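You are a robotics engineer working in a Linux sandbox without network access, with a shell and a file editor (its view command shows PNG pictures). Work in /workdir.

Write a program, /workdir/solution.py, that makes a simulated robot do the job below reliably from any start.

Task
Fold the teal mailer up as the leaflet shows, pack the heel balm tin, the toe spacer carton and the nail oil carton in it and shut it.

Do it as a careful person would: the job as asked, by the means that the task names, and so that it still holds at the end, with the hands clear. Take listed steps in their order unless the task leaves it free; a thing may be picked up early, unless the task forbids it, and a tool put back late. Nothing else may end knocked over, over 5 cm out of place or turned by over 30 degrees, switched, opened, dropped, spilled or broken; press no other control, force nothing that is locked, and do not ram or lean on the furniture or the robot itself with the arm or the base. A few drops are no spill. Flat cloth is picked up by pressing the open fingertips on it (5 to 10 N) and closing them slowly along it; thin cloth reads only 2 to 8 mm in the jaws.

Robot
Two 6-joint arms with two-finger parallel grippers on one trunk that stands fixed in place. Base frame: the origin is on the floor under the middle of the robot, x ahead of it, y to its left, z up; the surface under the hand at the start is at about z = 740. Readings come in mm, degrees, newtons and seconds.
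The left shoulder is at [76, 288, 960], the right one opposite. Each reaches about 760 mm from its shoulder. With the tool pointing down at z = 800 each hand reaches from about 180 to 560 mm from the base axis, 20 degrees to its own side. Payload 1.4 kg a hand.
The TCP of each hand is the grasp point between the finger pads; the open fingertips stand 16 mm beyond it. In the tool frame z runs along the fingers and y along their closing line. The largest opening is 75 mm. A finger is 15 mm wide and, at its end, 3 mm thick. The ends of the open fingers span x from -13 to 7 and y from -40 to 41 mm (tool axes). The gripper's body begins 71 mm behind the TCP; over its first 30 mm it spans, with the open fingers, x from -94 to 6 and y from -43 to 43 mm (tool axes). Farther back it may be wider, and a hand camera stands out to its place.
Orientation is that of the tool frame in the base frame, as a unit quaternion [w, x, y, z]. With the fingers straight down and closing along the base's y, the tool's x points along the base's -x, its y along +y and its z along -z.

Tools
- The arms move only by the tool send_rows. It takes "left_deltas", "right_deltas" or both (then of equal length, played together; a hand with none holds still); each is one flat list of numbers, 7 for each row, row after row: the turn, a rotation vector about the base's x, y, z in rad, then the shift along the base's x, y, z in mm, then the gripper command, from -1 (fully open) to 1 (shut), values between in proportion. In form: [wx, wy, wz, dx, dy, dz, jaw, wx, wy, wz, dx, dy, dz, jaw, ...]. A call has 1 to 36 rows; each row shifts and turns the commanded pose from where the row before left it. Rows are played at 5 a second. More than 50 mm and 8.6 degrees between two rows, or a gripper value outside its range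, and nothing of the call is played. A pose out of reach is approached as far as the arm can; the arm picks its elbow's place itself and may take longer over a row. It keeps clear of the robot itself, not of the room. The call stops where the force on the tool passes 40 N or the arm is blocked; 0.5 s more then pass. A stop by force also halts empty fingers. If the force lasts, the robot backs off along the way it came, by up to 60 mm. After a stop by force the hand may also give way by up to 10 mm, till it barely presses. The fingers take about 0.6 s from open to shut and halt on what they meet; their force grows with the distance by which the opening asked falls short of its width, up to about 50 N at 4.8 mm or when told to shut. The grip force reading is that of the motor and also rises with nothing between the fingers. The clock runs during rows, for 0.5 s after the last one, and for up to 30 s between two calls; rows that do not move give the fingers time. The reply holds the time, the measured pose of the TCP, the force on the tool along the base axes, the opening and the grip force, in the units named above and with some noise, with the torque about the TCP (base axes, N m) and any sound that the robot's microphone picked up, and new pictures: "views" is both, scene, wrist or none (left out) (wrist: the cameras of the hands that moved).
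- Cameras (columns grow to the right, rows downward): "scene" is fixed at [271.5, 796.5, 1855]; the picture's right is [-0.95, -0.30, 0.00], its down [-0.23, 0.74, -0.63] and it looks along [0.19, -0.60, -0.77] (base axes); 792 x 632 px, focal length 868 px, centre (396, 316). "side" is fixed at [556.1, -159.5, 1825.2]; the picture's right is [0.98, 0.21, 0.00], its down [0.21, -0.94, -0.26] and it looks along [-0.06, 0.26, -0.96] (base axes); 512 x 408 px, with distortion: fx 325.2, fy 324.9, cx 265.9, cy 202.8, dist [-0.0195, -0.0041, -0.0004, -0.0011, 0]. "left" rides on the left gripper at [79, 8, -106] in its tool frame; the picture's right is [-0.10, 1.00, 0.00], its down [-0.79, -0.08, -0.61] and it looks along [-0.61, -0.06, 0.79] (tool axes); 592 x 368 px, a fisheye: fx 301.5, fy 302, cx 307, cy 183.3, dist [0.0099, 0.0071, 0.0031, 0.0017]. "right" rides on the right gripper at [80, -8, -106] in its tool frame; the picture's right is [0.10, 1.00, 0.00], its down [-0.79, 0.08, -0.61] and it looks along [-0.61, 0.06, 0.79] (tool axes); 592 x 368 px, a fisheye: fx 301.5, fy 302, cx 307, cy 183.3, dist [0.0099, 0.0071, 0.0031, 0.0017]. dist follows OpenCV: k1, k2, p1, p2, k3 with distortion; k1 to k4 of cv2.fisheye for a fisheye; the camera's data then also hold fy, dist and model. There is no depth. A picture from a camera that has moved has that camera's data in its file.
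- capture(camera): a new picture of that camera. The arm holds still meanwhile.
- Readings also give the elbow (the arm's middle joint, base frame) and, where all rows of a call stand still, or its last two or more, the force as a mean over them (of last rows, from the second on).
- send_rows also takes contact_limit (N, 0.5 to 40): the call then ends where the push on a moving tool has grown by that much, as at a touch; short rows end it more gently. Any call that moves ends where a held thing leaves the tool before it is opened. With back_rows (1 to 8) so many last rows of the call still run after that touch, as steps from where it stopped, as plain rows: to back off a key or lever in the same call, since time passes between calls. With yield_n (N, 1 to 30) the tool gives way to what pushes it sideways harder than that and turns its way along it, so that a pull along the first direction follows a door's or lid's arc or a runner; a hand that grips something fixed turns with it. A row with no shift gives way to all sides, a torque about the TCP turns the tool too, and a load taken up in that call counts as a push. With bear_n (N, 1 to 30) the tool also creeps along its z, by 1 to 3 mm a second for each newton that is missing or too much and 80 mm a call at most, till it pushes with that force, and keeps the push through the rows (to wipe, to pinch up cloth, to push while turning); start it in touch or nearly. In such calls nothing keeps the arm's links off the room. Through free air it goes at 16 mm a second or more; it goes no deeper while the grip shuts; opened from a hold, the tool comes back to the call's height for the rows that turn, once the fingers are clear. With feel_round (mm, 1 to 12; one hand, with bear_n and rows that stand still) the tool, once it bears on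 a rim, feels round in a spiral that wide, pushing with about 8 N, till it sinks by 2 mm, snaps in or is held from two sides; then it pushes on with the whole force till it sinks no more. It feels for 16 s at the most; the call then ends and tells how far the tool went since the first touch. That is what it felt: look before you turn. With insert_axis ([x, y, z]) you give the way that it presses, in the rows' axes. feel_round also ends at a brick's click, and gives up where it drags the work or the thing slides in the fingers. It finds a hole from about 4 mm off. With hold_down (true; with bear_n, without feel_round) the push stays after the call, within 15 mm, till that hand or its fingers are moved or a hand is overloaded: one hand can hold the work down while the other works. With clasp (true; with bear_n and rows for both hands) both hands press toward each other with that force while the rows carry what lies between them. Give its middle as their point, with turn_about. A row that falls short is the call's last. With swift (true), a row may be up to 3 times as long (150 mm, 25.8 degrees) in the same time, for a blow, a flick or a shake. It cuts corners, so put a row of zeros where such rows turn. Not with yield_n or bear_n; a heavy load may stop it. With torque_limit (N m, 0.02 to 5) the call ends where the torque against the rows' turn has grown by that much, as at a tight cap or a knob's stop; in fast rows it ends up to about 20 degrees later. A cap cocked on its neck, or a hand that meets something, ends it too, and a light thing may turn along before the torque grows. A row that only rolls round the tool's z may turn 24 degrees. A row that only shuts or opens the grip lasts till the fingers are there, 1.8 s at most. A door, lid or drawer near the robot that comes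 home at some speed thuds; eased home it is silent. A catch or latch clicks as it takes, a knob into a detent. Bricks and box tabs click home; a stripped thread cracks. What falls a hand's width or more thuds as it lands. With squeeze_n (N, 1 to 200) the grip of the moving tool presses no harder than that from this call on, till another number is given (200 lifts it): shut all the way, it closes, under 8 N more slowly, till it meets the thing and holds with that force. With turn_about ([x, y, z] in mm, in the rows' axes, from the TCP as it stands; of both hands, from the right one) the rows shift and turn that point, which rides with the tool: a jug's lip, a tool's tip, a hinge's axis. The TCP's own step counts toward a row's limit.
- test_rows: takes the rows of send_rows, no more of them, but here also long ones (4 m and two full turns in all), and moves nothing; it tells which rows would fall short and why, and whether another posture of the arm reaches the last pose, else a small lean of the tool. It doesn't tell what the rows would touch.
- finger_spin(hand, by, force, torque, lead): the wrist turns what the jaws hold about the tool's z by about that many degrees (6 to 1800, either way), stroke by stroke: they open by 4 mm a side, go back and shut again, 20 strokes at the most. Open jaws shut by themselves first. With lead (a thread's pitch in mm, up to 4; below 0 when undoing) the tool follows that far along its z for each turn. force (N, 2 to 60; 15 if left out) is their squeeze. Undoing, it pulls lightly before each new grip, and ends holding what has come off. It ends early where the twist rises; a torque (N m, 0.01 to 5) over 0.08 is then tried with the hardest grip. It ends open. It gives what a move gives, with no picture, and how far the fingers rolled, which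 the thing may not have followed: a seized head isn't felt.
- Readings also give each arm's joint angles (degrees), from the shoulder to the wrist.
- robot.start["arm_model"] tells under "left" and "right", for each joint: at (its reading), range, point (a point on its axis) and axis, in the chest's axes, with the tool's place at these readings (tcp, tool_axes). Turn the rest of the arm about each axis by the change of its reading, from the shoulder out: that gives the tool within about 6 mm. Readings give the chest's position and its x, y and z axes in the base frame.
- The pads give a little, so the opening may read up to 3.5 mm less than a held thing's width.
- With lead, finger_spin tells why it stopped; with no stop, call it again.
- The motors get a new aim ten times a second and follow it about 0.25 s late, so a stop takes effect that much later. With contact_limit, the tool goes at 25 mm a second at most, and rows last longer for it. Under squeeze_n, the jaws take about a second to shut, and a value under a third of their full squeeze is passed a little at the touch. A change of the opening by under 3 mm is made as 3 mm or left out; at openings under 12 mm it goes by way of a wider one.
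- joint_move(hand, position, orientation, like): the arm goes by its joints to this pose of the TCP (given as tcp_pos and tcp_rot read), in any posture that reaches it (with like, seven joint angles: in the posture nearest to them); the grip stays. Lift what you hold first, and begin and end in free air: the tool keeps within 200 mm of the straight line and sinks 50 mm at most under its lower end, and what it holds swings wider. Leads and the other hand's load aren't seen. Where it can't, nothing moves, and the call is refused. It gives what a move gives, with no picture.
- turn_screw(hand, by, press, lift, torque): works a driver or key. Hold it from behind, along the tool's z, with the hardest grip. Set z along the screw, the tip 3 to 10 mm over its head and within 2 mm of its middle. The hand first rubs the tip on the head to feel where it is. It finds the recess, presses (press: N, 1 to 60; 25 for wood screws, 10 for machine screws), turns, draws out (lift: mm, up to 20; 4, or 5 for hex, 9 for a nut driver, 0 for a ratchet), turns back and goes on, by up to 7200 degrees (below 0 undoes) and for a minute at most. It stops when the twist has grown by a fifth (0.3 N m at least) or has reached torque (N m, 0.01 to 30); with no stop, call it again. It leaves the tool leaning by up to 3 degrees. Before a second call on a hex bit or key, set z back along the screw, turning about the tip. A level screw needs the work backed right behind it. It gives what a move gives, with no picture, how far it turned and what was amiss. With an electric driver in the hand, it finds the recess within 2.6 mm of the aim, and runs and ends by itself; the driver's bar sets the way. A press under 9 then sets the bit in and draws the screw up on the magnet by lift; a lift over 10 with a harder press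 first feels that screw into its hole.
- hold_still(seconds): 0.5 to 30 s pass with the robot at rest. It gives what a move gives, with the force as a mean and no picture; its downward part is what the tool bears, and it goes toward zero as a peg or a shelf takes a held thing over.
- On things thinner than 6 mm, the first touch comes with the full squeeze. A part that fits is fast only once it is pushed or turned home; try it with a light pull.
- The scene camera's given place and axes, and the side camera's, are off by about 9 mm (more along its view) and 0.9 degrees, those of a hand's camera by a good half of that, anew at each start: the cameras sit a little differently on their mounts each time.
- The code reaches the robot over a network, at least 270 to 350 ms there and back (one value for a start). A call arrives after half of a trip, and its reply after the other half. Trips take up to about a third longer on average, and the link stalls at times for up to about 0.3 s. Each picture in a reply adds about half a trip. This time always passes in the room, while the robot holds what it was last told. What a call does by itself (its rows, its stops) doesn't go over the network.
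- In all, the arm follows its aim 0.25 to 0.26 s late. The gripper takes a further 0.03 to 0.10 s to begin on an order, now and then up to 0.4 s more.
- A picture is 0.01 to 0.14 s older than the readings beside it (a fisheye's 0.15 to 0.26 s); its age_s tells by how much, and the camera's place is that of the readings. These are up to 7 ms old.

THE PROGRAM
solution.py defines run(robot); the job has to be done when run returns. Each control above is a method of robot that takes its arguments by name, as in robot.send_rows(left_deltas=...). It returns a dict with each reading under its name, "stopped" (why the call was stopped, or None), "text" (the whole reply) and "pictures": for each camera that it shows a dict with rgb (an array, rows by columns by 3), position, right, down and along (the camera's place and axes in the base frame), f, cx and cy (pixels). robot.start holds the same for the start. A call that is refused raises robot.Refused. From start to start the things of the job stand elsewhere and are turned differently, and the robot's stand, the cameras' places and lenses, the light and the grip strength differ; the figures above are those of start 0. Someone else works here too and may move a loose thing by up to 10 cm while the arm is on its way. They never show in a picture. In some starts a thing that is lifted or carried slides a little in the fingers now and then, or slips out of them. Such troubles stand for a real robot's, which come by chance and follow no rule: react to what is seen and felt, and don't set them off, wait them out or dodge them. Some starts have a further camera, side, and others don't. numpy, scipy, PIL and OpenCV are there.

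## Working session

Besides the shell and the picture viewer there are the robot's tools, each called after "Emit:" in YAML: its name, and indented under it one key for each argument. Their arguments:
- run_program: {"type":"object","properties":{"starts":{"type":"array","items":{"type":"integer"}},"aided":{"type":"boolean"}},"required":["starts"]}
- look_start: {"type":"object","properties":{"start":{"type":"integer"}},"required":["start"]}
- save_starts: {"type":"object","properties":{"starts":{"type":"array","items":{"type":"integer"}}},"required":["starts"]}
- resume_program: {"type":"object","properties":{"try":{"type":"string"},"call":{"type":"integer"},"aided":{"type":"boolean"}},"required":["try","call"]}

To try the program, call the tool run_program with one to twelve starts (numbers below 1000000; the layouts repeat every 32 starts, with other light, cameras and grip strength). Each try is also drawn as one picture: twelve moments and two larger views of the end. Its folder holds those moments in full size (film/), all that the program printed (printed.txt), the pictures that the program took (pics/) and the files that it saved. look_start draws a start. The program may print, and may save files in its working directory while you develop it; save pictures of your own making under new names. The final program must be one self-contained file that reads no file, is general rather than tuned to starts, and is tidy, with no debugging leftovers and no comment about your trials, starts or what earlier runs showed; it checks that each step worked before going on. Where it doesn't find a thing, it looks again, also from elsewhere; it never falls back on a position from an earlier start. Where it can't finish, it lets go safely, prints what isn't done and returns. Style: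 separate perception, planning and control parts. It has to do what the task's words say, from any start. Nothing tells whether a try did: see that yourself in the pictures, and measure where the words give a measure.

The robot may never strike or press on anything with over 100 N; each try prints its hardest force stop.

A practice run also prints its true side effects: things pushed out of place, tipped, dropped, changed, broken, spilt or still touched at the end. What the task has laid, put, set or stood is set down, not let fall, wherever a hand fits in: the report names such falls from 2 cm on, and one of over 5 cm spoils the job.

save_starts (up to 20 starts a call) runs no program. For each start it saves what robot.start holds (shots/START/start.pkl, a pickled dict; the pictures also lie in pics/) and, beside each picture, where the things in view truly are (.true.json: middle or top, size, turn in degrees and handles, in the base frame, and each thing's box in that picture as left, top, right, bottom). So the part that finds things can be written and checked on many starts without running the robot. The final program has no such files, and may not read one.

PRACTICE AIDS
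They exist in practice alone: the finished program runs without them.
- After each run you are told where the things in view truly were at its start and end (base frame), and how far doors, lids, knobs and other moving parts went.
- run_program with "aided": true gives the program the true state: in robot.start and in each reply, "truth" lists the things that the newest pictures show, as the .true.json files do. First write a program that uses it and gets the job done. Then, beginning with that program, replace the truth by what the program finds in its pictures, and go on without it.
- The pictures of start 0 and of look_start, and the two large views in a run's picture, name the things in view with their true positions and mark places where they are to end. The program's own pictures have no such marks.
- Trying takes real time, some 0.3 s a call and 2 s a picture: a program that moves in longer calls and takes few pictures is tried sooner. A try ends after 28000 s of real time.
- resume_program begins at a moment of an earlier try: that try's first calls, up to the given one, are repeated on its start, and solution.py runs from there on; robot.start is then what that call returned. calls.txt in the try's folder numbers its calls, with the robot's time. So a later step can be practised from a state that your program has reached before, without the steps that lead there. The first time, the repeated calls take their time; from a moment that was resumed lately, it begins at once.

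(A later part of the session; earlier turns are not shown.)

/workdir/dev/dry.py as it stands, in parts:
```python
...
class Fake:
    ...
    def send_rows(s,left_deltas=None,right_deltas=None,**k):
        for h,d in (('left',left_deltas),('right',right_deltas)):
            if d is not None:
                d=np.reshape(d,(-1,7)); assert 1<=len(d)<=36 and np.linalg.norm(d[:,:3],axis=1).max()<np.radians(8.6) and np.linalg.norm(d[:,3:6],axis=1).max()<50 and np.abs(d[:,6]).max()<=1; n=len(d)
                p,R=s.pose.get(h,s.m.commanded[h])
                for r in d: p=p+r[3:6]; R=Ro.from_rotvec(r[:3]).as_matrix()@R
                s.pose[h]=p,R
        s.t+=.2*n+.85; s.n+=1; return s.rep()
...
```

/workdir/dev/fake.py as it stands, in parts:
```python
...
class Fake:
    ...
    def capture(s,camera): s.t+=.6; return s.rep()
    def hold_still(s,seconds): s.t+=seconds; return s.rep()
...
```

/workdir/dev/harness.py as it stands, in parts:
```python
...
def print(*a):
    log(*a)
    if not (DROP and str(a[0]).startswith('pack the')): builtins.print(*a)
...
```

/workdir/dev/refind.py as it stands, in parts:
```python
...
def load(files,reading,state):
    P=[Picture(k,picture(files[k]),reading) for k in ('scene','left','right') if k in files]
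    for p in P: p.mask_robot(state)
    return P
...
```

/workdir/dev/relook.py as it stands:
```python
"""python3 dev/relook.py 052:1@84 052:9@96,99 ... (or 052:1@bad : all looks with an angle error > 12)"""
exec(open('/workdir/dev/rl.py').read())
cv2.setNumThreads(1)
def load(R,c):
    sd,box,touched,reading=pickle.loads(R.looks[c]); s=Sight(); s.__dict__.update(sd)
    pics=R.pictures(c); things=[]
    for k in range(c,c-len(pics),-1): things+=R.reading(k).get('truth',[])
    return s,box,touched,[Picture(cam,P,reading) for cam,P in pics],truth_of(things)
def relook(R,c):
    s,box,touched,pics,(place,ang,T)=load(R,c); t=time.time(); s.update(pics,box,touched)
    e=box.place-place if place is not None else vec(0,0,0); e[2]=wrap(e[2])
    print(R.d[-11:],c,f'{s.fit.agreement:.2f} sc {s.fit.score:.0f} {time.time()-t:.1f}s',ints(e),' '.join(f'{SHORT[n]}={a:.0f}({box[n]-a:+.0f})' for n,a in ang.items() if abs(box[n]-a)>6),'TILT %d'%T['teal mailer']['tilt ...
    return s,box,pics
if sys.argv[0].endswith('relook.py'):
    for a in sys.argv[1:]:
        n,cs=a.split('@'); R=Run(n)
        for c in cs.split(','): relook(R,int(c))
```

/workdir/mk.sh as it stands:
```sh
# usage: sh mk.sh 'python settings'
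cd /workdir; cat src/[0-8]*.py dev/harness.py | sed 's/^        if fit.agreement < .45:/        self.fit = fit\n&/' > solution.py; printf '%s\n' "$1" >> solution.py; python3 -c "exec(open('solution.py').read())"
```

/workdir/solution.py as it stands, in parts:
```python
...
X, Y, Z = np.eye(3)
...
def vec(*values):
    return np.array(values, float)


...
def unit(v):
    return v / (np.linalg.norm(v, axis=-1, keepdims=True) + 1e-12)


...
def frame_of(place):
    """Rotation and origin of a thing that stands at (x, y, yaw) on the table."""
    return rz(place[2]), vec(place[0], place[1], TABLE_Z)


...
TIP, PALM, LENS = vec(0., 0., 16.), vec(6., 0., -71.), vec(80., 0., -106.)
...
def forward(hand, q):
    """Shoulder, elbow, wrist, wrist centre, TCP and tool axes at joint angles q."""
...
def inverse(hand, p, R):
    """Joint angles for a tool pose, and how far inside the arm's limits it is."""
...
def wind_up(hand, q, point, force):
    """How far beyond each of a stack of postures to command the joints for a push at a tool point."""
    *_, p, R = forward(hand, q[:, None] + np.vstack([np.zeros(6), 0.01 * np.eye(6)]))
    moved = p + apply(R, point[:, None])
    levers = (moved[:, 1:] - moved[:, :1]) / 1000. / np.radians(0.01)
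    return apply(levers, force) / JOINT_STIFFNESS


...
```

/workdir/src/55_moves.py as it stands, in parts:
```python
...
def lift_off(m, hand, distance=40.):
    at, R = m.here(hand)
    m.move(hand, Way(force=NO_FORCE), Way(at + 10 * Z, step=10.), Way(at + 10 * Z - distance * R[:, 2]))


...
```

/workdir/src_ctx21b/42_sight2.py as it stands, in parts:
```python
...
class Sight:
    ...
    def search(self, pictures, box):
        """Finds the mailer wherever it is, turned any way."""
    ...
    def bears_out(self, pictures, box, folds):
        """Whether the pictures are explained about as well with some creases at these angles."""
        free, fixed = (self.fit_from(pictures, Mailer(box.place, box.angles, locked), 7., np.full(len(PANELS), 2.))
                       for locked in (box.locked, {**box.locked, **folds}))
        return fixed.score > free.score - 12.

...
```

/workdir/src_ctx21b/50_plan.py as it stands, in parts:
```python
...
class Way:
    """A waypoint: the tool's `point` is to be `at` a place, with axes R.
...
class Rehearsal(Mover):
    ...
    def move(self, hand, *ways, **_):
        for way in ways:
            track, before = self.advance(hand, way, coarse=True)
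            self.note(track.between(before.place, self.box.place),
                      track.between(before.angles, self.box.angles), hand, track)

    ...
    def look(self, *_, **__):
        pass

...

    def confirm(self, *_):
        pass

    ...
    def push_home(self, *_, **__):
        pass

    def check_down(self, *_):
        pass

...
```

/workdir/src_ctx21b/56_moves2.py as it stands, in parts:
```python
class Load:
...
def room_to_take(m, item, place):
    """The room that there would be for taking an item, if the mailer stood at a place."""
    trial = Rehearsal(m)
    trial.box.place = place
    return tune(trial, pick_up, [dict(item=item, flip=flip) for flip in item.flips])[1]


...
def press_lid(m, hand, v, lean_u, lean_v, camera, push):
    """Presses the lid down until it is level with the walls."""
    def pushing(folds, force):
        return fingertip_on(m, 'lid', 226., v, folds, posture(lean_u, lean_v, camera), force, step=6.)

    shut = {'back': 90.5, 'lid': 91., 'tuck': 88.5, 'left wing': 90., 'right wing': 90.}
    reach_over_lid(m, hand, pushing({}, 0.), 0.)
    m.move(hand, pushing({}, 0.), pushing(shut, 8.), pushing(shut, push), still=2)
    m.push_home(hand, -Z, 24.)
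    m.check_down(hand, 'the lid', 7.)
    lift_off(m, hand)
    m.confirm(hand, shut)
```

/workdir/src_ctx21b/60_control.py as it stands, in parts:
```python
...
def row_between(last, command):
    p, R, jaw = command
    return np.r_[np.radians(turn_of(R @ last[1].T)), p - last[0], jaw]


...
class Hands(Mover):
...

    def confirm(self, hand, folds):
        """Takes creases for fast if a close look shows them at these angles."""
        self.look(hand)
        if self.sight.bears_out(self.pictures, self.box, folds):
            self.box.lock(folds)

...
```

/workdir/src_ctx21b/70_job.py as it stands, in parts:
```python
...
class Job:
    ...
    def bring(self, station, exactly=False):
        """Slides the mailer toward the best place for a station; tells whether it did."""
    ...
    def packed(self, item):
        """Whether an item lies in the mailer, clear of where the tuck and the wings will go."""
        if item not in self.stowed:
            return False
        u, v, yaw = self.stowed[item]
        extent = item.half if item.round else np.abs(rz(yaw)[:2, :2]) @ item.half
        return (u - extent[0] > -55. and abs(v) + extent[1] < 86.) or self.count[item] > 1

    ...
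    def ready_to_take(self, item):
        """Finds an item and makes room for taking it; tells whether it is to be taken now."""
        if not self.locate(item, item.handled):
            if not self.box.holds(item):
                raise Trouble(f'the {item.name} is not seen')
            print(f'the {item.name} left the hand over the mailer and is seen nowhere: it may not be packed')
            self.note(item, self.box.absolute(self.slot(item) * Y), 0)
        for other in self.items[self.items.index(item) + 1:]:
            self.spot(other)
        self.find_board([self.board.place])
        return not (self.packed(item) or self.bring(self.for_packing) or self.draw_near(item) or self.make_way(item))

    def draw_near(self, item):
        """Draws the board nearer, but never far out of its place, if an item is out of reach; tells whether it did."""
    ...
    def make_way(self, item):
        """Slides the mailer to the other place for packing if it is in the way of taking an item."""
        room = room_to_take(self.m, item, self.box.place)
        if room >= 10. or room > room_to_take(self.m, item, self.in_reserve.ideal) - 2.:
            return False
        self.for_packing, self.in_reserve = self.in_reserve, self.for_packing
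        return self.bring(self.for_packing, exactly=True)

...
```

View /tmp/a.png

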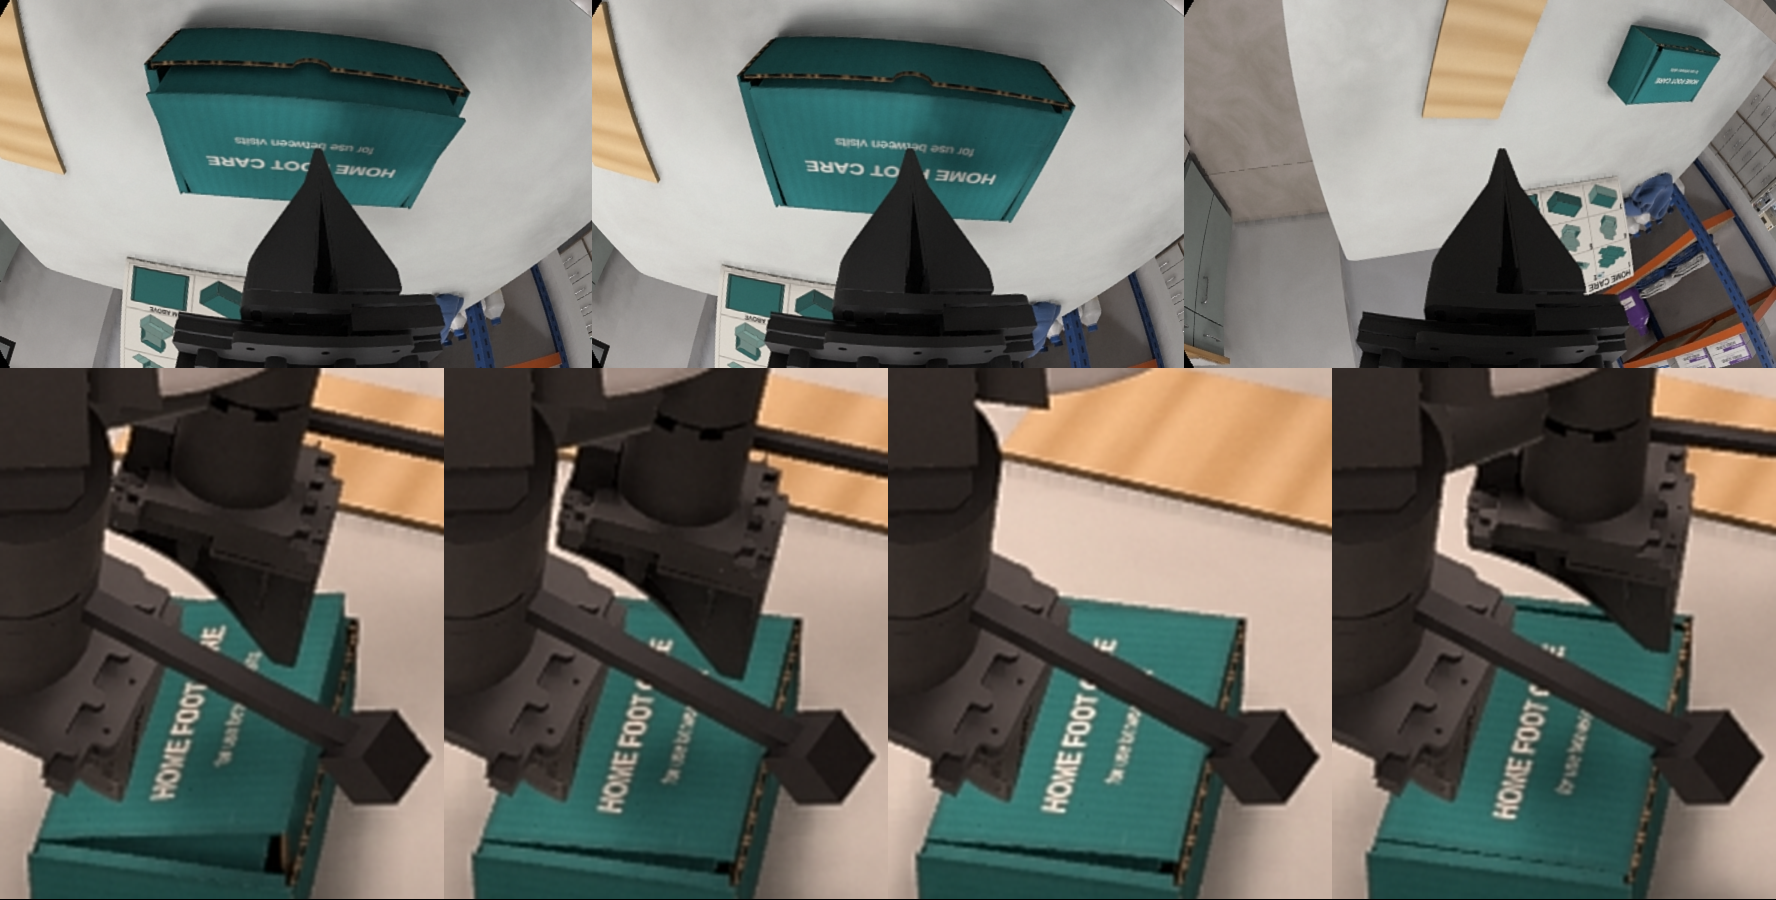

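```bash
cd /workdir && cat dev/shut.py; python3 - <<'E'
import glob,re,pickle
for f in sorted(glob.glob('runs/*/trace.txt')):
    t=open(f).read()
    if '= press_lid' not in t: continue
    L=pickle.load(open(f.replace('trace.txt','log.pkl'),'rb'))
    def lid(c):
        out={}
        for l in L:
            if c-1<=l[0]<=c:
                for x in l[3].get('truth',[]):
                    if x['name'] in('teal mailer lid','teal mailer back wall'): out[x['name'][12]]=x['now']
        return f"{out.get('l')}/{out.get('b')}"
    o=[]
    for blk in re.split(r'\n(?=#)',t):
        if '= press_lid' not in blk: continue
        cs=[int(x) for x in re.findall(r'\[(\d+)\] look',blk)]
        o.append(' '.join(lid(c) for c in cs[:2])+' '+re.search(r'(right|left)',blk).group(1)[0]+' '+str(len(re.findall('move [rl] at',blk))))
    print(f[5:-10],' | '.join(o))
E
```

```text
import sys; A=sys.argv[1:]; sys.argv=['x']
exec(open('/workdir/dev/relook.py').read())
SH={'back':90.5,'lid':91.,'tuck':88.5,'left wing':90.,'right wing':90.}
for f in sorted(sum((glob.glob(f'/workdir/runs/{g}_*/trace.txt') for g in A),[])):
    t=open(f).read()
    if '= press_lid' not in t: continue
    name=f.split('/')[-2].replace('_start',':')
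    try: R=Run(name)
    except Exception as e: print(name,e); continue
    cs=re.findall(r'\[(\d+)\] look (\w+)',t)[-3:]; out=[]
    for c,cam in cs:
        try: s,box,touched,pics,(place,ang,T)=load(R,int(c))
        except Exception as e: out.append(str(e)[:30]); continue
        s.update(pics,box,touched); d=np.full(len(PANELS),2.)
        free=s.fit_from(pics,box,7.,d)
        b=box.folded({}); b.lock(SH); sh=s.fit_from(pics,b,7.,d)
        out.append(f"{cam:2s} true {ang.get('lid',-1):.0f} est {box['lid']:.0f} ba {box['back']:.0f} d={free.score-sh.score:5.0f} ag {free.agreement:.2f}/{sh.agreement:.2f}")
    print(name,' | '.join(out),flush=True)
052_start8 91.0/91.2 91.0/91.2 r 2
053_start1 77.2/90.8 91.3/90.9 r 9
053_start2 91.0/91.2 91.1/91.1 r 9
053_start22 78.1/90.8 91.3/91.0 r 2
053_start3 83.2/90.4 83.2/90.4 l 9 | 83.2/90.4 83.1/90.4 l 9 | 83.1/90.4 83.1/90.4 l 9 | 83.1/90.4 83.1/90.5 r 9 | 83.1/90.5 83.1/90.5 l 9 | 83.1/90.5 83.0/90.6 l 9
053_start4 83.4/90.2 83.3/90.2 l 9 | 83.3/90.2 83.2/90.3 l 9 | 83.2/90.3 83.3/90.3 l 9 | 83.3/90.3 83.3/90.3 l 9 | 83.3/90.3 83.3/90.3 l 9
053_start6 91.1/91.1 91.1/91.1 l 9
053_start9 76.7/90.9 82.6/91.0 r 9 | 82.6/91.0 82.6/91.0 r 9 | 82.6/91.0 82.5/91.0 r 9 | 82.5/91.0 82.6/91.0 r 9 | 82.6/91.0 82.5/91.0 r 9 | 82.5/None 82.5/91.0 r 9 | 82.5/91.0 82.6/91.0 r 9
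059_start0 77.1/91.1 91.1/91.1 r 2
059_start14 91.0/91.2 91.0/91.2 r 9
059_start16 91.0/91.2 91.0/91.2 r 2
059_start17 76.9/91.1 91.0/91.2 r 2
059_start18 77.2/None 91.0/91.2 l 2
059_start20 78.6/90.4 91.4/None l 2
059_start5 91.0/91.2 91.0/91.2 r 2
061_start8 91.0/91.2 91.0/91.2 r 2
062_start10 76.9/90.9 91.1/91.1 r 2
062_start11 77.2/91.1 91.0/91.2 r 2
062_start12 78.5/91.2 91.0/91.2 l 2
062_start13 77.3/90.7 91.1/91.1 r 2
062_start14 91.0/91.2 91.0/91.2 r 9
062_start15 77.8/90.9 91.1/None r 5
062_start21 91.0/91.2 91.0/91.2 r 2
062_start23 78.0/91.0 91.0/91.2 r 2
062_start25 89.5/91.2 91.0/91.2 l 9
062_start26 77.9/90.9 91.1/91.1 r 2
068_start19 91.0/91.2 91.0/91.2 r 9
068_start24 91.0/91.2 91.0/91.2 r 9
068_start27 77.5/91.0 91.1/91.1 r 2
068_start28 77.3/91.0 91.1/91.1 r 9
068_start29 77.9/90.8 91.2/91.0 l 2
068_start30 77.8/90.4 91.3/91.0 r 2
068_start31 79.0/90.5 91.4/90.8 r 9
068_start33 78.2/91.0 91.1/91.1 r 9
068_start34 78.7/91.0 91.1/91.1 r 2
068_start35 77.6/90.9 91.1/91.2 l 2
068_start38 91.0/91.2 91.0/91.2 r 2
069_start32 77.6/91.0 91.1/91.1 l 2
069_start37 91.0/91.2 91.0/91.2 l 9
069_start39 77.5/90.9 91.1/None r 2
069_start40 77.2/91.0 91.1/91.1 l 2 | 91.1/91.1 91.1/91.1 l 9
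069_start41 77.8/90.9 91.1/91.2 l 2
069_start42 77.7/91.0 91.1/91.1 r 2
069_start43 77.4/91.0 90.1/91.0 r 2
069_start44 91.0/91.2 91.0/None l 10 | 91.0/91.2 91.0/None l 2
069_start45 76.9/91.0 91.1/91.1 r 2
069_start46 78.6/90.4 91.2/91.0 r 2
069_start47 75.8/90.9 90.4/91.1 r 2
069_start48 77.3/90.9 91.1/91.1 r 2
077_start130 77.7/90.7 91.1/91.2 r 2
077_start131 91.0/91.2 91.0/91.2 l 9
077_start132 77.4/None 91.2/91.0 r 2
077_start133 77.0/91.0 91.1/91.1 l 2
077_start134 91.0/None 91.0/91.2 r 2
077_start135 77.5/90.6 91.1/91.1 r 2
077_start136 77.2/91.0 91.0/91.2 l 2
077_start137 89.8/None 91.0/91.2 l 9
077_start138 91.0/91.2 91.0/91.2 r 9
083_start166 91.0/91.2 91.0/91.2 r 9
083_start170 76.6/91.0 91.0/91.1 r 2
083_start174 75.4/90.8 89.5/90.9 r 2
083_start180 78.1/90.9 91.0/91.2 l 2
083_start181 77.4/91.0 89.8/91.1 l 2
083_start186 77.0/91.2 91.0/91.2 r 2
091_start222 76.4/91.1 91.1/91.1 r 9
091_start223 76.7/91.0 91.1/91.1 l 9
095_start222 78.9/90.3 91.3/90.9 r 2
096_start222 78.3/90.3 81.9/90.8 r 2
097_start222 91.1/91.1 91.1/91.1 r 6
098_start228 91.4/90.8 91.5/90.8 r 2
098_start230 89.8/91.1 91.1/91.1 r 2
098_start231 91.2/91.0 91.2/91.0 r 2
098_start232 78.5/90.6 91.4/90.8 l 9
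098_start233 91.0/91.2 91.0/91.2 l 2
098_start234 91.1/91.2 91.1/91.1 r 2
098_start235 78.0/90.7 91.4/90.8 r 2 | 91.4/90.8 91.4/None r 2 | 91.4/90.8 91.4/90.8 r 2 | 91.4/90.8 91.4/90.8 r 2 | 91.4/90.8 91.4/90.8 r 2 | 91.4/90.8 91.5/None r 2 | 91.5/90.8 91.5/None r 2
098_start236 91.1/91.1 91.1/91.1 l 2
098_start237 90.8/91.0 91.3/90.9 r 2
100_start229 78.2/90.5 91.1/None l 2
101_start229 91.4/90.8 91.4/90.8 l 2
102_start229 91.5/90.7 91.5/90.7 l 2
103_start222 91.2/91.0 91.3/90.9 r 4
104_start229 78.9/90.0 91.4/90.8 l 2
105_start222 77.8/90.7 91.2/91.0 r 2
```

```bash
cd /workdir && sh mk.sh "" && cat > /tmp/d.py <<'E'
exec(open('/workdir/solution.py').read())
Q,o=frame_of(vec(383,89,7)); z=unit(vec(20.4,6.7,-97.7)); y=unit(vec(-2.7,99.8,6.3)); y=unit(y-z*(y@z)); R=Q@np.c_[np.cross(y,z),y,z]
tip=Q@vec(-42.2,20.1,67)+o; p=tip-R@TIP; q=inverse('right',p,R)[0]
cm=[(*forward('right',q+wind_up('right',q[None],TIP[None],-f*Z[None])[0])[4:],1.) for f in np.linspace(14,0,6)]
cm+=[(p+d,R,1.) for d in (16*Z,16*Z-20*R[:,2],16*Z-40*R[:,2])]
rows=np.round(np.ravel([row_between(a,b) for a,b in zip(cm,cm[1:])]),4).tolist()
open('/tmp/x5.py','w').write(f'''
ROWS={rows}
def run(robot):
    if HOLD: robot.hold_still(seconds=HOLD)
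    r=robot.send_rows(right_deltas=ROWS,views='none'); print(r['time_s'])
    for i in range(3):
        print([(t['name'][12:],t['now']) for t in robot.capture(camera='scene')['truth'] if t['name'][12:] in ('lid','back wall')]); robot.hold_still(seconds=2)
''')
E
python3 /tmp/d.py; (echo HOLD=0; cat /tmp/x5.py) > solution.py
```

```text
(no output)
```

Emit:
resume_program:
  try: "106_start254"
  call: 365
  aided: true

```text
start 254: the program ran to its end; ended at 846 s after 7 calls; force stops 0; side effects: none; picture: runs/114_start254/film.png
truly, at the start (base frame, mm): teal mailer middle [438.0, 176.0, 741.0], turned -108.0 degrees; heel balm tin middle [495.0, -271.0, 756.0], turned 81.0 degrees; teal mailer inside top [442.0, 175.0, 743.0], turned -108.0 degrees; toe spacer carton middle [415.0, -266.0, 756.0], turned 87.0 degrees; nail oil carton middle [340.0, -261.0, 757.0], turned 92.0 degrees; order board middle [418.0, -266.0, 744.0], turned 86.0 degrees; teal mailer right front ear middle [312.0, 82.0, 741.0], turned to -0.0 degrees (shut 90.0, open 0.0); teal mailer front wall middle [349.0, 204.0, 741.0], turned to 0.0 degrees (shut 90.0, open 0.0); teal mailer right outer wall middle [397.0, 48.0, 741.0], turned to 0.0 degrees (shut 90.0, open 0.0); teal mailer right wall top middle [387.0, 14.0, 741.0], turned to 0.0 degrees (shut 90.0, open 0.0); teal mailer right inner wall middle [376.0, -18.0, 741.0], turned to 0.0 degrees (shut 90.0, open 0.0); teal mailer right back ear middle [487.0, 27.0, 741.0], turned to 0.0 degrees (shut 90.0, open 0.0); teal mailer back wall middle [527.0, 148.0, 741.0], turned to -0.0 degrees (shut 90.0, open 0.0); teal mailer left front ear middle [389.0, 325.0, 741.0], turned to -0.0 degrees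 (shut 90.0, open 0.0); teal mailer left outer wall middle [478.0, 305.0, 741.0], turned to 0.0 degrees (shut 90.0, open 0.0); teal mailer right lid wing middle [580.0, 10.0, 741.0], turned to 0.0 degrees (shut 90.0, open 0.0)
truly, at the end (base frame, mm): teal mailer middle [383.0, 89.0, 741.0], turned -83.0 degrees; teal mailer lid middle [384.0, 89.0, 805.0], turned to 88.7 degrees (shut 90.0, open 0.0); teal mailer tuck flap middle [325.0, 81.0, 777.0], turned to 90.9 degrees (shut 90.0, open 0.0); teal mailer front wall middle [322.0, 81.0, 773.0], turned to 89.3 degrees (shut 90.0, open 0.0); teal mailer right wall top middle [396.0, -10.0, 805.0], turned to 85.8 degrees (shut 90.0, open 0.0); teal mailer left wall top middle [370.0, 188.0, 805.0], turned to 84.9 degrees (shut 90.0, open 0.0); teal mailer right lid wing middle [394.0, -2.0, 782.0], turned to 90.1 degrees (shut 90.0, open 0.0); teal mailer left lid wing middle [371.0, 180.0, 782.0], turned to 91.0 degrees (shut 90.0, open 0.0); teal mailer right inner wall middle [395.0, -7.0, 774.0], turned to 93.6 degrees (shut 90.0, open 0.0); teal mailer back wall middle [443.0, 97.0, 773.0], turned to 90.8 degrees (shut 90.0, open 0.0); teal mailer left inner wall middle [371.0, 185.0, 774.0], turned to 94.5 degrees (shut 90.0, open 0.0); teal mailer right outer wall middle [396.0, -14.0, 773.0], turned to 89.6 degrees (shut 90.0, open 0.0); teal mailer left outer wall middle [370.0, 192.0, 773.0], turned to 89.6 degrees (shut 90.0, open 0.0); order board middle [418.0, -266.0, 744.0], turned 86.0 degrees
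truly, parts that move: teal mailer right front ear turns from 90 (shut) to 0 (open) degrees: -0 at the start, -0 to -0 on the way, -0 at the end; teal mailer front wall turns from 90 (shut) to 0 (open) degrees: 0 at the start, 0 to 89.3 on the way, 89.3 at the end; teal mailer right outer wall turns from 90 (shut) to 0 (open) degrees: 0 at the start, 0 to 89.6 on the way, 89.6 at the end; teal mailer right wall top turns from 90 (shut) to 0 (open) degrees: 0 at the start, 0 to 85.8 on the way, 85.8 at the end; teal mailer right inner wall turns from 90 (shut) to 0 (open) degrees: 0 at the start, 0 to 93.6 on the way, 93.6 at the end; teal mailer right back ear turns from 90 (shut) to 0 (open) degrees: 0 at the start, 0 to 0 on the way, 0 at the end; teal mailer back wall turns from 90 (shut) to 0 (open) degrees: -0 at the start, -0 to 90.8 on the way, 90.8 at the end; teal mailer left front ear turns from 90 (shut) to 0 (open) degrees: -0 at the start, -0 to -0 on the way, -0 at the end
835.7
[('lid', 88.7), ('back wall', 90.8)]
[('lid', 88.7), ('back wall', 90.8)]
[('lid', 88.7), ('back wall', 90.8)]
```

```bash
cd /workdir && (echo HOLD=5; cat /tmp/x5.py) > solution.py
```

```text
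(no output)
```

Emit:
resume_program:
  try: "106_start254"
  call: 365
  aided: true

```text
start 254: the program ran to its end; ended at 852 s after 8 calls; force stops 0; side effects: none; picture: runs/115_start254/film.png
truly, at the start (base frame, mm): teal mailer middle [438.0, 176.0, 741.0], turned -108.0 degrees; heel balm tin middle [495.0, -271.0, 756.0], turned 81.0 degrees; teal mailer inside top [442.0, 175.0, 743.0], turned -108.0 degrees; toe spacer carton middle [415.0, -266.0, 756.0], turned 87.0 degrees; nail oil carton middle [340.0, -261.0, 757.0], turned 92.0 degrees; order board middle [418.0, -266.0, 744.0], turned 86.0 degrees; teal mailer right front ear middle [312.0, 82.0, 741.0], turned to -0.0 degrees (shut 90.0, open 0.0); teal mailer front wall middle [349.0, 204.0, 741.0], turned to 0.0 degrees (shut 90.0, open 0.0); teal mailer right outer wall middle [397.0, 48.0, 741.0], turned to 0.0 degrees (shut 90.0, open 0.0); teal mailer right wall top middle [387.0, 14.0, 741.0], turned to 0.0 degrees (shut 90.0, open 0.0); teal mailer right inner wall middle [376.0, -18.0, 741.0], turned to 0.0 degrees (shut 90.0, open 0.0); teal mailer right back ear middle [487.0, 27.0, 741.0], turned to 0.0 degrees (shut 90.0, open 0.0); teal mailer back wall middle [527.0, 148.0, 741.0], turned to -0.0 degrees (shut 90.0, open 0.0); teal mailer left front ear middle [389.0, 325.0, 741.0], turned to -0.0 degrees (shut 90.0, open 0.0); teal mailer left outer wall middle [478.0, 305.0, 741.0], turned to 0.0 degrees (shut 90.0, open 0.0); teal mailer right lid wing middle [580.0, 10.0, 741.0], turned to 0.0 degrees (shut 90.0, open 0.0)
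truly, at the end (base frame, mm): teal mailer middle [383.0, 89.0, 741.0], turned -83.0 degrees; teal mailer lid middle [384.0, 89.0, 804.0], turned to 90.0 degrees (shut 90.0, open 0.0); teal mailer tuck flap middle [325.0, 81.0, 775.0], turned to 89.7 degrees (shut 90.0, open 0.0); teal mailer front wall middle [322.0, 81.0, 773.0], turned to 89.3 degrees (shut 90.0, open 0.0); teal mailer right wall top middle [396.0, -10.0, 805.0], turned to 85.8 degrees (shut 90.0, open 0.0); teal mailer left wall top middle [370.0, 188.0, 805.0], turned to 84.9 degrees (shut 90.0, open 0.0); teal mailer right lid wing middle [395.0, -2.0, 780.0], turned to 90.1 degrees (shut 90.0, open 0.0); teal mailer left lid wing middle [371.0, 180.0, 780.0], turned to 91.0 degrees (shut 90.0, open 0.0); teal mailer right inner wall middle [395.0, -7.0, 774.0], turned to 93.6 degrees (shut 90.0, open 0.0); teal mailer back wall middle [443.0, 97.0, 773.0], turned to 90.8 degrees (shut 90.0, open 0.0); teal mailer left inner wall middle [371.0, 185.0, 774.0], turned to 94.5 degrees (shut 90.0, open 0.0); teal mailer right outer wall middle [396.0, -14.0, 773.0], turned to 89.6 degrees (shut 90.0, open 0.0); teal mailer left outer wall middle [370.0, 192.0, 773.0], turned to 89.6 degrees (shut 90.0, open 0.0); order board middle [418.0, -266.0, 744.0], turned 86.0 degrees
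truly, parts that move: teal mailer right front ear turns from 90 (shut) to 0 (open) degrees: -0 at the start, -0 to -0 on the way, -0 at the end; teal mailer front wall turns from 90 (shut) to 0 (open) degrees: 0 at the start, 0 to 89.3 on the way, 89.3 at the end; teal mailer right outer wall turns from 90 (shut) to 0 (open) degrees: 0 at the start, 0 to 89.6 on the way, 89.6 at the end; teal mailer right wall top turns from 90 (shut) to 0 (open) degrees: 0 at the start, 0 to 85.8 on the way, 85.8 at the end; teal mailer right inner wall turns from 90 (shut) to 0 (open) degrees: 0 at the start, 0 to 93.6 on the way, 93.6 at the end; teal mailer right back ear turns from 90 (shut) to 0 (open) degrees: 0 at the start, 0 to 0 on the way, 0 at the end; teal mailer back wall turns from 90 (shut) to 0 (open) degrees: -0 at the start, -0 to 90.8 on the way, 90.8 at the end; teal mailer left front ear turns from 90 (shut) to 0 (open) degrees: -0 at the start, -0 to -0 on the way, -0 at the end
841.6
[('lid', 90.0), ('back wall', 90.8)]
[('lid', 90.0), ('back wall', 90.8)]
[('lid', 90.0), ('back wall', 90.8)]
```

```bash
cd /workdir && sh mk.sh "" && cat > /tmp/d.py <<'E'
exec(open('/workdir/solution.py').read())
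Q,o=frame_of(vec(383,89,7)); z=unit(vec(20.4,6.7,-97.7)); y=unit(vec(-2.7,99.8,6.3)); y=unit(y-z*(y@z)); R=Q@np.c_[np.cross(y,z),y,z]
tip=Q@vec(-42.2,20.1,67)+o; p=tip-R@TIP; q=inverse('right',p,R)[0]
def F(fs): return [(*forward('right',q+wind_up('right',q[None],TIP[None],-f*Z[None])[0])[4:],1.) for f in fs]
def rows(cm): return np.round(np.ravel([row_between(a,b) for a,b in zip(cm,cm[1:])]),5).tolist()
end=[(p+d,R,1.) for d in (16*Z,16*Z-20*R[:,2],16*Z-40*R[:,2])]
fast=F(np.linspace(14,0,6))+end
slow=F(np.linspace(14,0,16))+[(p+d*Z,R,1.) for d in range(2,16,2)]+end
open('/tmp/x5.py','w').write(f'''
ROWS={dict(fast=rows(fast),slow=rows(slow),down=rows(slow[::-1]))}
def run(robot):
    def lid(): return [t['now'] for t in robot.capture(camera='scene')['truth'] if t['name'][12:] in ('lid',)]
    for k in SEQ:
        if k in ROWS: r=robot.send_rows(right_deltas=ROWS[k],views='none')
        else: robot.hold_still(seconds=k)
        if k in ('fast','slow'): print(k,r['time_s'],lid())
''')
E
python3 /tmp/d.py; (echo "SEQ=['slow','down','fast','down','slow','down','fast','down',10,'fast','down','slow']"; cat /tmp/x5.py) > solution.py
```

```text
(no output)
```

Emit:
resume_program:
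  try: "106_start254"
  call: 365
  aided: true

```text
start 254: the program ran to its end; ended at 902 s after 18 calls; force stops 0; side effects: none; picture: runs/116_start254/film.png
truly, at the start (base frame, mm): teal mailer middle [438.0, 176.0, 741.0], turned -108.0 degrees; heel balm tin middle [495.0, -271.0, 756.0], turned 81.0 degrees; teal mailer inside top [442.0, 175.0, 743.0], turned -108.0 degrees; toe spacer carton middle [415.0, -266.0, 756.0], turned 87.0 degrees; nail oil carton middle [340.0, -261.0, 757.0], turned 92.0 degrees; order board middle [418.0, -266.0, 744.0], turned 86.0 degrees; teal mailer right front ear middle [312.0, 82.0, 741.0], turned to -0.0 degrees (shut 90.0, open 0.0); teal mailer front wall middle [349.0, 204.0, 741.0], turned to 0.0 degrees (shut 90.0, open 0.0); teal mailer right outer wall middle [397.0, 48.0, 741.0], turned to 0.0 degrees (shut 90.0, open 0.0); teal mailer right wall top middle [387.0, 14.0, 741.0], turned to 0.0 degrees (shut 90.0, open 0.0); teal mailer right inner wall middle [376.0, -18.0, 741.0], turned to 0.0 degrees (shut 90.0, open 0.0); teal mailer right back ear middle [487.0, 27.0, 741.0], turned to 0.0 degrees (shut 90.0, open 0.0); teal mailer back wall middle [527.0, 148.0, 741.0], turned to -0.0 degrees (shut 90.0, open 0.0); teal mailer left front ear middle [389.0, 325.0, 741.0], turned to -0.0 degrees (shut 90.0, open 0.0); teal mailer left outer wall middle [478.0, 305.0, 741.0], turned to 0.0 degrees (shut 90.0, open 0.0); teal mailer right lid wing middle [580.0, 10.0, 741.0], turned to 0.0 degrees (shut 90.0, open 0.0)
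truly, at the end (base frame, mm): teal mailer middle [383.0, 89.0, 741.0], turned -83.0 degrees; teal mailer lid middle [383.0, 89.0, 802.0], turned to 91.2 degrees (shut 90.0, open 0.0); teal mailer front wall middle [322.0, 81.0, 773.0], turned to 89.4 degrees (shut 90.0, open 0.0); teal mailer tuck flap middle [325.0, 81.0, 772.0], turned to 88.4 degrees (shut 90.0, open 0.0); teal mailer right wall top middle [396.0, -11.0, 805.0], turned to 85.8 degrees (shut 90.0, open 0.0); teal mailer left wall top middle [370.0, 188.0, 805.0], turned to 84.9 degrees (shut 90.0, open 0.0); teal mailer right lid wing middle [395.0, -2.0, 779.0], turned to 90.1 degrees (shut 90.0, open 0.0); teal mailer left lid wing middle [372.0, 180.0, 779.0], turned to 91.0 degrees (shut 90.0, open 0.0); teal mailer right inner wall middle [395.0, -7.0, 774.0], turned to 93.6 degrees (shut 90.0, open 0.0); teal mailer back wall middle [443.0, 97.0, 773.0], turned to 90.9 degrees (shut 90.0, open 0.0); teal mailer left inner wall middle [371.0, 185.0, 774.0], turned to 94.5 degrees (shut 90.0, open 0.0); teal mailer right outer wall middle [396.0, -14.0, 773.0], turned to 89.6 degrees (shut 90.0, open 0.0); teal mailer left outer wall middle [370.0, 192.0, 773.0], turned to 89.6 degrees (shut 90.0, open 0.0); order board middle [418.0, -266.0, 744.0], turned 86.0 degrees
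truly, parts that move: teal mailer right front ear turns from 90 (shut) to 0 (open) degrees: -0 at the start, -0 to -0 on the way, -0 at the end; teal mailer front wall turns from 90 (shut) to 0 (open) degrees: 0 at the start, 0 to 89.4 on the way, 89.4 at the end; teal mailer right outer wall turns from 90 (shut) to 0 (open) degrees: 0 at the start, 0 to 89.6 on the way, 89.6 at the end; teal mailer right wall top turns from 90 (shut) to 0 (open) degrees: 0 at the start, 0 to 85.8 on the way, 85.8 at the end; teal mailer right inner wall turns from 90 (shut) to 0 (open) degrees: 0 at the start, 0 to 93.6 on the way, 93.6 at the end; teal mailer right back ear turns from 90 (shut) to 0 (open) degrees: 0 at the start, 0 to 0 on the way, 0 at the end; teal mailer back wall turns from 90 (shut) to 0 (open) degrees: -0 at the start, -0 to 90.9 on the way, 90.9 at the end; teal mailer left front ear turns from 90 (shut) to 0 (open) degrees: -0 at the start, -0 to -0 on the way, -0 at the end
slow 839.1 [90.1]
fast 848.0 [90.3]
slow 860.2 [91.2]
fast 869.1 [90.3]
fast 888.7 [90.5]
slow 901.0 [91.2]
```

```bash
cd /workdir && sh mk.sh "" && sed -e "s/\[-3:\]; out/[-2:-1]; out/" -e "s/est {box\['lid'\]:.0f}/est {box['lid']:.1f}/" -e "s/ang.get('lid',-1):.0f/ang.get('lid',-1):.1f/" dev/shut.py > /tmp/shut2.py; (OMP_NUM_THREADS=1 timeout 250 python3 /tmp/shut2.py 098 096 091 083 > /tmp/s1.txt 2>&1 & OMP_NUM_THREADS=1 timeout 250 python3 /tmp/shut2.py 077 069 053 > /tmp/s2.txt 2>&1; wait); cat /tmp/s1.txt /tmp/s2.txt; cat src/52_places.py
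```

```text
083:166 r  true 91.0 est 84.9 ba 94 d=  -10 ag 0.93/0.91
083:170 r  true 76.6 est 74.1 ba 93 d=   33 ag 0.89/0.85
083:174 r  true 75.4 est 74.5 ba 91 d=   41 ag 0.93/0.87
083:180 l  true 78.1 est 77.1 ba 92 d=   34 ag 0.95/0.93
083:181 l  true 77.4 est 75.9 ba 92 d=   46 ag 0.91/0.87
083:186 r  true 77.0 est 76.0 ba 92 d=   27 ag 0.92/0.91
091:222 r  true 76.4 est 75.2 ba 92 d=   21 ag 0.92/0.90
091:223 l  true 76.7 est 75.0 ba 92 d=   40 ag 0.93/0.91
096:222 r  true 78.3 est 76.9 ba 91 d=   28 ag 0.93/0.91
098:228 r  true 91.5 est 88.1 ba 92 d=    3 ag 0.92/0.93
098:230 r  true 91.1 est 88.8 ba 92 d=    6 ag 0.87/0.85
098:231 r  true 91.2 est 89.5 ba 92 d=    3 ag 0.95/0.95
098:232 l  true 91.4 est 89.1 ba 92 d=    3 ag 0.93/0.93
098:233 l  true 91.0 est 89.3 ba 92 d=    4 ag 0.94/0.95
098:234 r  true 91.1 est 88.7 ba 92 d=    2 ag 0.94/0.94
098:235 r  true 91.5 est 89.7 ba 92 d=   16 ag 0.95/0.96
098:236 l  true 91.1 est 89.5 ba 92 d=    3 ag 0.95/0.94
098:237 r  true 91.3 est 89.3 ba 92 d=    3 ag 0.93/0.95
Traceback (most recent call last):
  File "/tmp/shut2.py", line 14, in <module>
    s.update(pics,box,touched); d=np.full(len(PANELS),2.)
    ~~~~~~~~^^^^^^^^^^^^^^^^^^
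  File "<string>", line 757, in update
  File "<string>", line 689, in prepare
IndexError: list index out of range
# ======================================================================
# Planning: where on the table the mailer is worked on
# ======================================================================

class Station:
    """A place at which some folds come easy, how much each of x, y and yaw matters, and
    the spots (panel, u, v) around the mailer that the fingers need there."""

    def __init__(self, ideal, scale, elbow_room=()):
        self.ideal, self.scale, self.elbow_room = vec(*ideal), vec(*scale), elbow_room

    def awkwardness(self, places):
        off = places - self.ideal
        return np.linalg.norm(np.c_[off[:, :2], wrap(off[:, 2])] / self.scale, axis=1)


FOR_END_WALLS = Station((415, 120, 89), (35, 70, 5), [('base', -150, v) for v in (-50, 0, 50)])
FOR_SIDE_WALLS = Station((380, 70, 0), (30, 60, 6), [('right inner', u, -265) for u in (-25, 10)])
FOR_THE_LID = Station((400, 85, 3), (18, 35, 7))
OUT_OF_THE_WAY = Station((390, 135, 3), (18, 20, 7))


class Floorplan:
    """The part of the table, from its near edge to a far limit, on which the mailer may be slid."""

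    ROOM = 15.

    def __init__(self, near, far):
        self.near, self.far = near, far

    def leeway(self, m, places, spots=()):
        """The room that the mailer, folded as it is, would have at each place."""
        R, p = panel_frames(m.box.angles)
        rim = apply(R[EDGE_PANEL[::3]], EDGE_POINT[::3]) + p[EDGE_PANEL[::3]]
        rim = np.vstack([rim] + [m.box.on_panel(*spot)[0] for spot in spots])
        points = rim @ transposed(rz(places[:, 2])) + (places * (X + Y) + TABLE_Z * Z)[:, None]
        rooms = [block.gap(points) - 20. * block.handled for block in m.blocks if not m.box.holds(block)]
        rooms += [self.far - points[..., 0], points[..., 0] - 130.]
        return np.minimum(np.min(rooms, (0, 2)), places[:, 0] - self.near - 35.)

    def cost(self, m, station, places):
        overhang = (self.near - places[:, 0] + HALF_DEPTH * np.abs(cos(places[:, 2]))
                    + HALF_WIDTH * np.abs(sin(places[:, 2])))
        crowding = self.ROOM - self.leeway(m, places, station.elbow_room)
        return station.awkwardness(places) + np.maximum(overhang - 5., 0.) / 10. + np.maximum(crowding / 5., 0.) ** 2

    def better_place(self, m, station, gain):
        """The best place for a station, or None if the mailer stands about as well already."""
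        grid = itertools.product(np.arange(-20., 121., 10.), np.arange(-60., 261., 20.), np.arange(-1.5, 1.6, .5))
        places = station.ideal + np.array(list(grid)) * (1., 1., station.scale[2])
        costs = self.cost(m, station, places)
        if self.cost(m, station, m.box.place[None])[0] < costs.min() + gain:
            return None
        return places[np.argmin(costs)]

    def route(self, m, goal):
        """Places by which the mailer slides to a goal clear of everything else."""
        start = m.box.place
        change = vec(*(goal - start)[:2], wrap(goal[2] - start[2]))
        share = np.linspace(0., 1., 17)[1:, None]
        wanted = np.minimum(self.leeway(m, start[None]) + 60. * share[:, 0] - 5., self.ROOM)
        rated = []
        for bulge in itertools.product((0, -25, 25, -50, 50), range(0, 201, 25), (0, -.1, .1, -.2, .2)):
            places = start + share * change + 4. * share * (1. - share) * bulge * vec(1., 1., change[2])
            lack = np.maximum(wanted - self.leeway(m, places), 0.).sum()
            rated.append((20. * lack + np.abs(bulge) @ (1., 1., 200.), places[1::2]))
        return min(rated, key=lambda entry: entry[0])[1]
```

```bash
cd /workdir && python3 - <<'E'
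def sub(p,a,b):
    s=open(p).read(); assert s.count(a)==1,(p,a); open(p,'w').write(s.replace(a,b))
p='src/56_moves2.py'
sub(p,'''"""Presses the lid down until it is level with the walls."""''','''"""Presses the lid level with the walls, twice; its crease is given time to set, and is let go slowly."""''')
sub(p,'''    m.move(hand, pushing({}, 0.), pushing(shut, 8.), pushing(shut, push), still=2)
    m.push_home(hand, -Z, 24.)
    m.check_down(hand, 'the lid', 7.)
    lift_off(m, hand)
    m.confirm(hand, shut)
''','''    for _ in range(2):
        m.move(hand, pushing({}, 0.), pushing(shut, 8.), pushing(shut, push), still=2)
        m.push_home(hand, -Z, 24.)
        m.check_down(hand, 'the lid', 7.)
        m.move(hand, Way(rows=20))
        m.move(hand, Way(force=NO_FORCE, rows=15), Way(pushing(shut, 0.).at + 16 * Z, step=2.))
    lift_off(m, hand, 25.)
    m.confirm_shut(hand, shut)
''')
sub('src/50_plan.py','def confirm(self','def confirm_shut(self')
sub('src/60_control.py','''    def confirm(self, hand, folds):
        """Takes creases for fast if a close look shows them at these angles."""
        self.look(hand)
        if self.sight.bears_out(''','''    def confirm_shut(self, hand, folds):
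        """Takes the lid for shut if a close look shows it level, with its creases at these angles."""
        self.look(hand)
        if self.box['back'] + self.box['lid'] > 178.5 and self.sight.bears_out(''')
p='src/70_job.py'
sub(p,'''        return not (self.packed(item) or self.bring(self.for_packing) or self.draw_near(item) or self.make_way(item))
''','''        if self.packed(item) or self.bring(self.for_packing):
            return False
        return item in self.stowed or not (self.draw_near(item) or self.make_way(item))
''')
sub(p,'''        if room >= 10. or room > room_to_take(self.m, item, self.in_reserve.ideal) - 2.:
            return False
''','''        if room >= 10. or self.count['way', item] > 1 or room > room_to_take(self.m, item, self.in_reserve.ideal) - 2.:
            return False
        self.count['way', item] += 1
''')
E
sh final.sh; awk 'length>120' solution.py; cat dev/drydrop.py; cat dev/inbox2.py; cat dev/fake.py | head -60
```

```text
# random places of an item: is there room to pack it?
import sys; args=sys.argv[1:]; sys.argv=['x']
exec(open('/workdir/dev/dry.py').read())
G={'front':90,'back':90}; G.update({f+k:90 for f in('left','right') for k in(' front ear',' back ear',' outer',' top',' inner')})
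def setup(j):
    j.survey(); j.box.place=vec(395,80,2); j.box.lock(G); j.box['lid']=5; k=rng.integers(3); item=j.items[k]; T=j.m.true
    j.bring(j.for_packing)
    for o,v in zip(j.items[:k],(53,-53)): T[o.name]=j.box.absolute(v*Y); j.spot(o)
    while True:
        if MODE=='drop':
            p=T[item.name]+rng.uniform(0,.8)*(j.box.place-T[item.name])+rng.normal(0,45,3); p[2]=rng.uniform(0,360); item.handled=True
        else: p=T[item.name]+rng.uniform(40,100)*heading(rng.uniform(0,360))
        rim=np.array([vec(x,y,0)*vec(*item.half,0) for x in np.linspace(-1,1,7) for y in (-1,0,1)])@rz(p[2]).T+frame_of(p)[1]
        loc=(rim-frame_of(j.box.place)[1])@rz(j.box.place[2])
        if all(o.gap(rim).min()>5 for o in j.items[k+1:]) and (np.abs(loc[:,:2])>(68,110)).any(1).all() and p[0]>EDGE[j.n]+15: break
    T[item.name]=p; print(j.n,item.name[:4],np.round(p).astype(int),end=': ')
    st=[s for s in j.steps() if s[0]=='pack the '+item.name]; j.steps=lambda:st
    def attempt(move,options,least):
        c,room=tune(j.m,move,options)
        if move.__name__ in('pack','lay_back','draw_board'): print(f"{move.__name__} {why(j.m,move,c,1)} l{c['lean']:.0f}{'' if room>=least else ' NO'} |",end=' ')
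        if room>=least: move(j.m,**c)
        return room>=least
    j.attempt=attempt
    def rec(): raise KeyboardInterrupt
    j.recover=rec
MODE=args[0]
for n in range(int(args[1]),int(args[2])):
    rng=np.random.default_rng(n)
    try: dry(n%32,setup)
    except KeyboardInterrupt: print(n,'FAIL',flush=True)
__name__='x'; exec(open('/workdir/dev/inbox.py').read())
out=pickle.load(open('/tmp/inbox.pkl','rb')); tiles=[]; res={'toe ':[],'nail':[]}
for d,c,n,t,state,pics in out:
    it=ITEMS[n]; it.top=it.height+CARD; pl=state[PLACE]
    for p in pics: p.rgb=p.rgb.astype('f')
    seeds=[(*s,0.) for s in strongest_spots(pics,state,it.colour,it.top,32,3)]
    place,q=find_thing(pics,state,it,seeds,12.); rel=(place-pl)@rz(pl[2])
    res[n].append(f'{d[2]}:{d[9:]} {t[0]:.0f}{rel[0]-t[0]:+.0f}/{rel[1]-t[1]:+.0f} q{q*100:.0f}')
    if d+n.strip() in sys.argv:
        for p in pics:
            im=np.clip(p.rgb*1.6,0,255).astype('u1')[...,::-1]; K=5
            def poly(P): return p.project(state,np.array([vec(P[0],P[1],TABLE_Z+it.top)+rz(P[2])@vec(a*it.half[0],b*it.half[1],0) for a,b in((1,1),(1,-1),(-1,-1),(-1,1))]))
            A=poly(place); B=poly(pl+rz(pl[2])@t); o=np.round(B.mean(0)).astype(int)-36
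            im=cv2.warpAffine(im,np.array([[K,0,-K*o[0]],[0,K,-K*o[1]]],float),(360,360))
            for Q,col in((A,(0,0,255)),(B,(0,255,0))):
                for x in Q: cv2.circle(im,tuple(map(int,(x-o)*K)),3,col,-1)
            tiles.append(im)
for k in res: print(k,' | '.join(res[k]))
if tiles: cv2.imwrite('/workdir/v/a.png',np.vstack([np.hstack(tiles[i:i+3]) for i in range(0,len(tiles),3)]))
"""dry run: python3 dev/fake.py START"""
import sys,pickle,os,numpy as np
from scipy.spatial.transform import Rotation as Ro
G={'__name__':'sol'}; exec(compile(open('/workdir/solution.py').read(),'solution.py','exec'),G)
class Fake:
    class Refused(Exception): pass
    def __init__(s,start):
        s.pose={}; s.start=start; s.t=0; s.n=0; s.m=None
    def rep(s):
        r=dict(time_s=s.t,stopped=None,text='',pictures={},truth=[])
        for h in G['SIDE']:
            p,R=s.pose.get(h,s.m.commanded[h]); q=Ro.from_matrix(R).as_quat()
            r.update({h+'_tcp_pos':list(p),h+'_tcp_rot':[q[3],*q[:3]],h+'_force':[0,0,0],h+'_width':s.m.stance[h].opening})
        return r
    def send_rows(s,left_deltas=None,right_deltas=None,**k):
        for d in (left_deltas,right_deltas):
            if d is not None:
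                d=np.reshape(d,(-1,7)); assert 1<=len(d)<=36 and np.linalg.norm(d[:,:3],axis=1).max()<np.radians(8.6) and np.linalg.norm(d[:,3:6],axis=1).max()<50; n=len(d)
        for h,d in (('left',left_deltas),('right',right_deltas)):
            if d is not None:
                p,R=s.pose.get(h,s.m.commanded[h])
                for r in np.reshape(d,(-1,7)): p=p+r[3:6]; R=Ro.from_rotvec(r[:3]).as_matrix()@R
                s.pose[h]=p,R
        s.t+=.2*n+.85; return s.rep()
    def capture(s,camera): s.t+=.6; return s.rep()
    def hold_still(s,seconds): s.t+=seconds; return s.rep()
f=Fake(pickle.load(open(f'/workdir/shots/{sys.argv[1]}/start.pkl','rb')))
init=G['DevHands'].__init__
def _init(self,*a): init(self,*a); f.m=self; self.verbose=len(sys.argv)>2
G['DevHands'].__init__=_init; G['DevHands'].check_grip=lambda *a,**k:None; G['DevHands'].until_clicks=lambda s,c,a:a[:1]; G['DRY']=True
os.chdir('/tmp'); G['run'](f)
```

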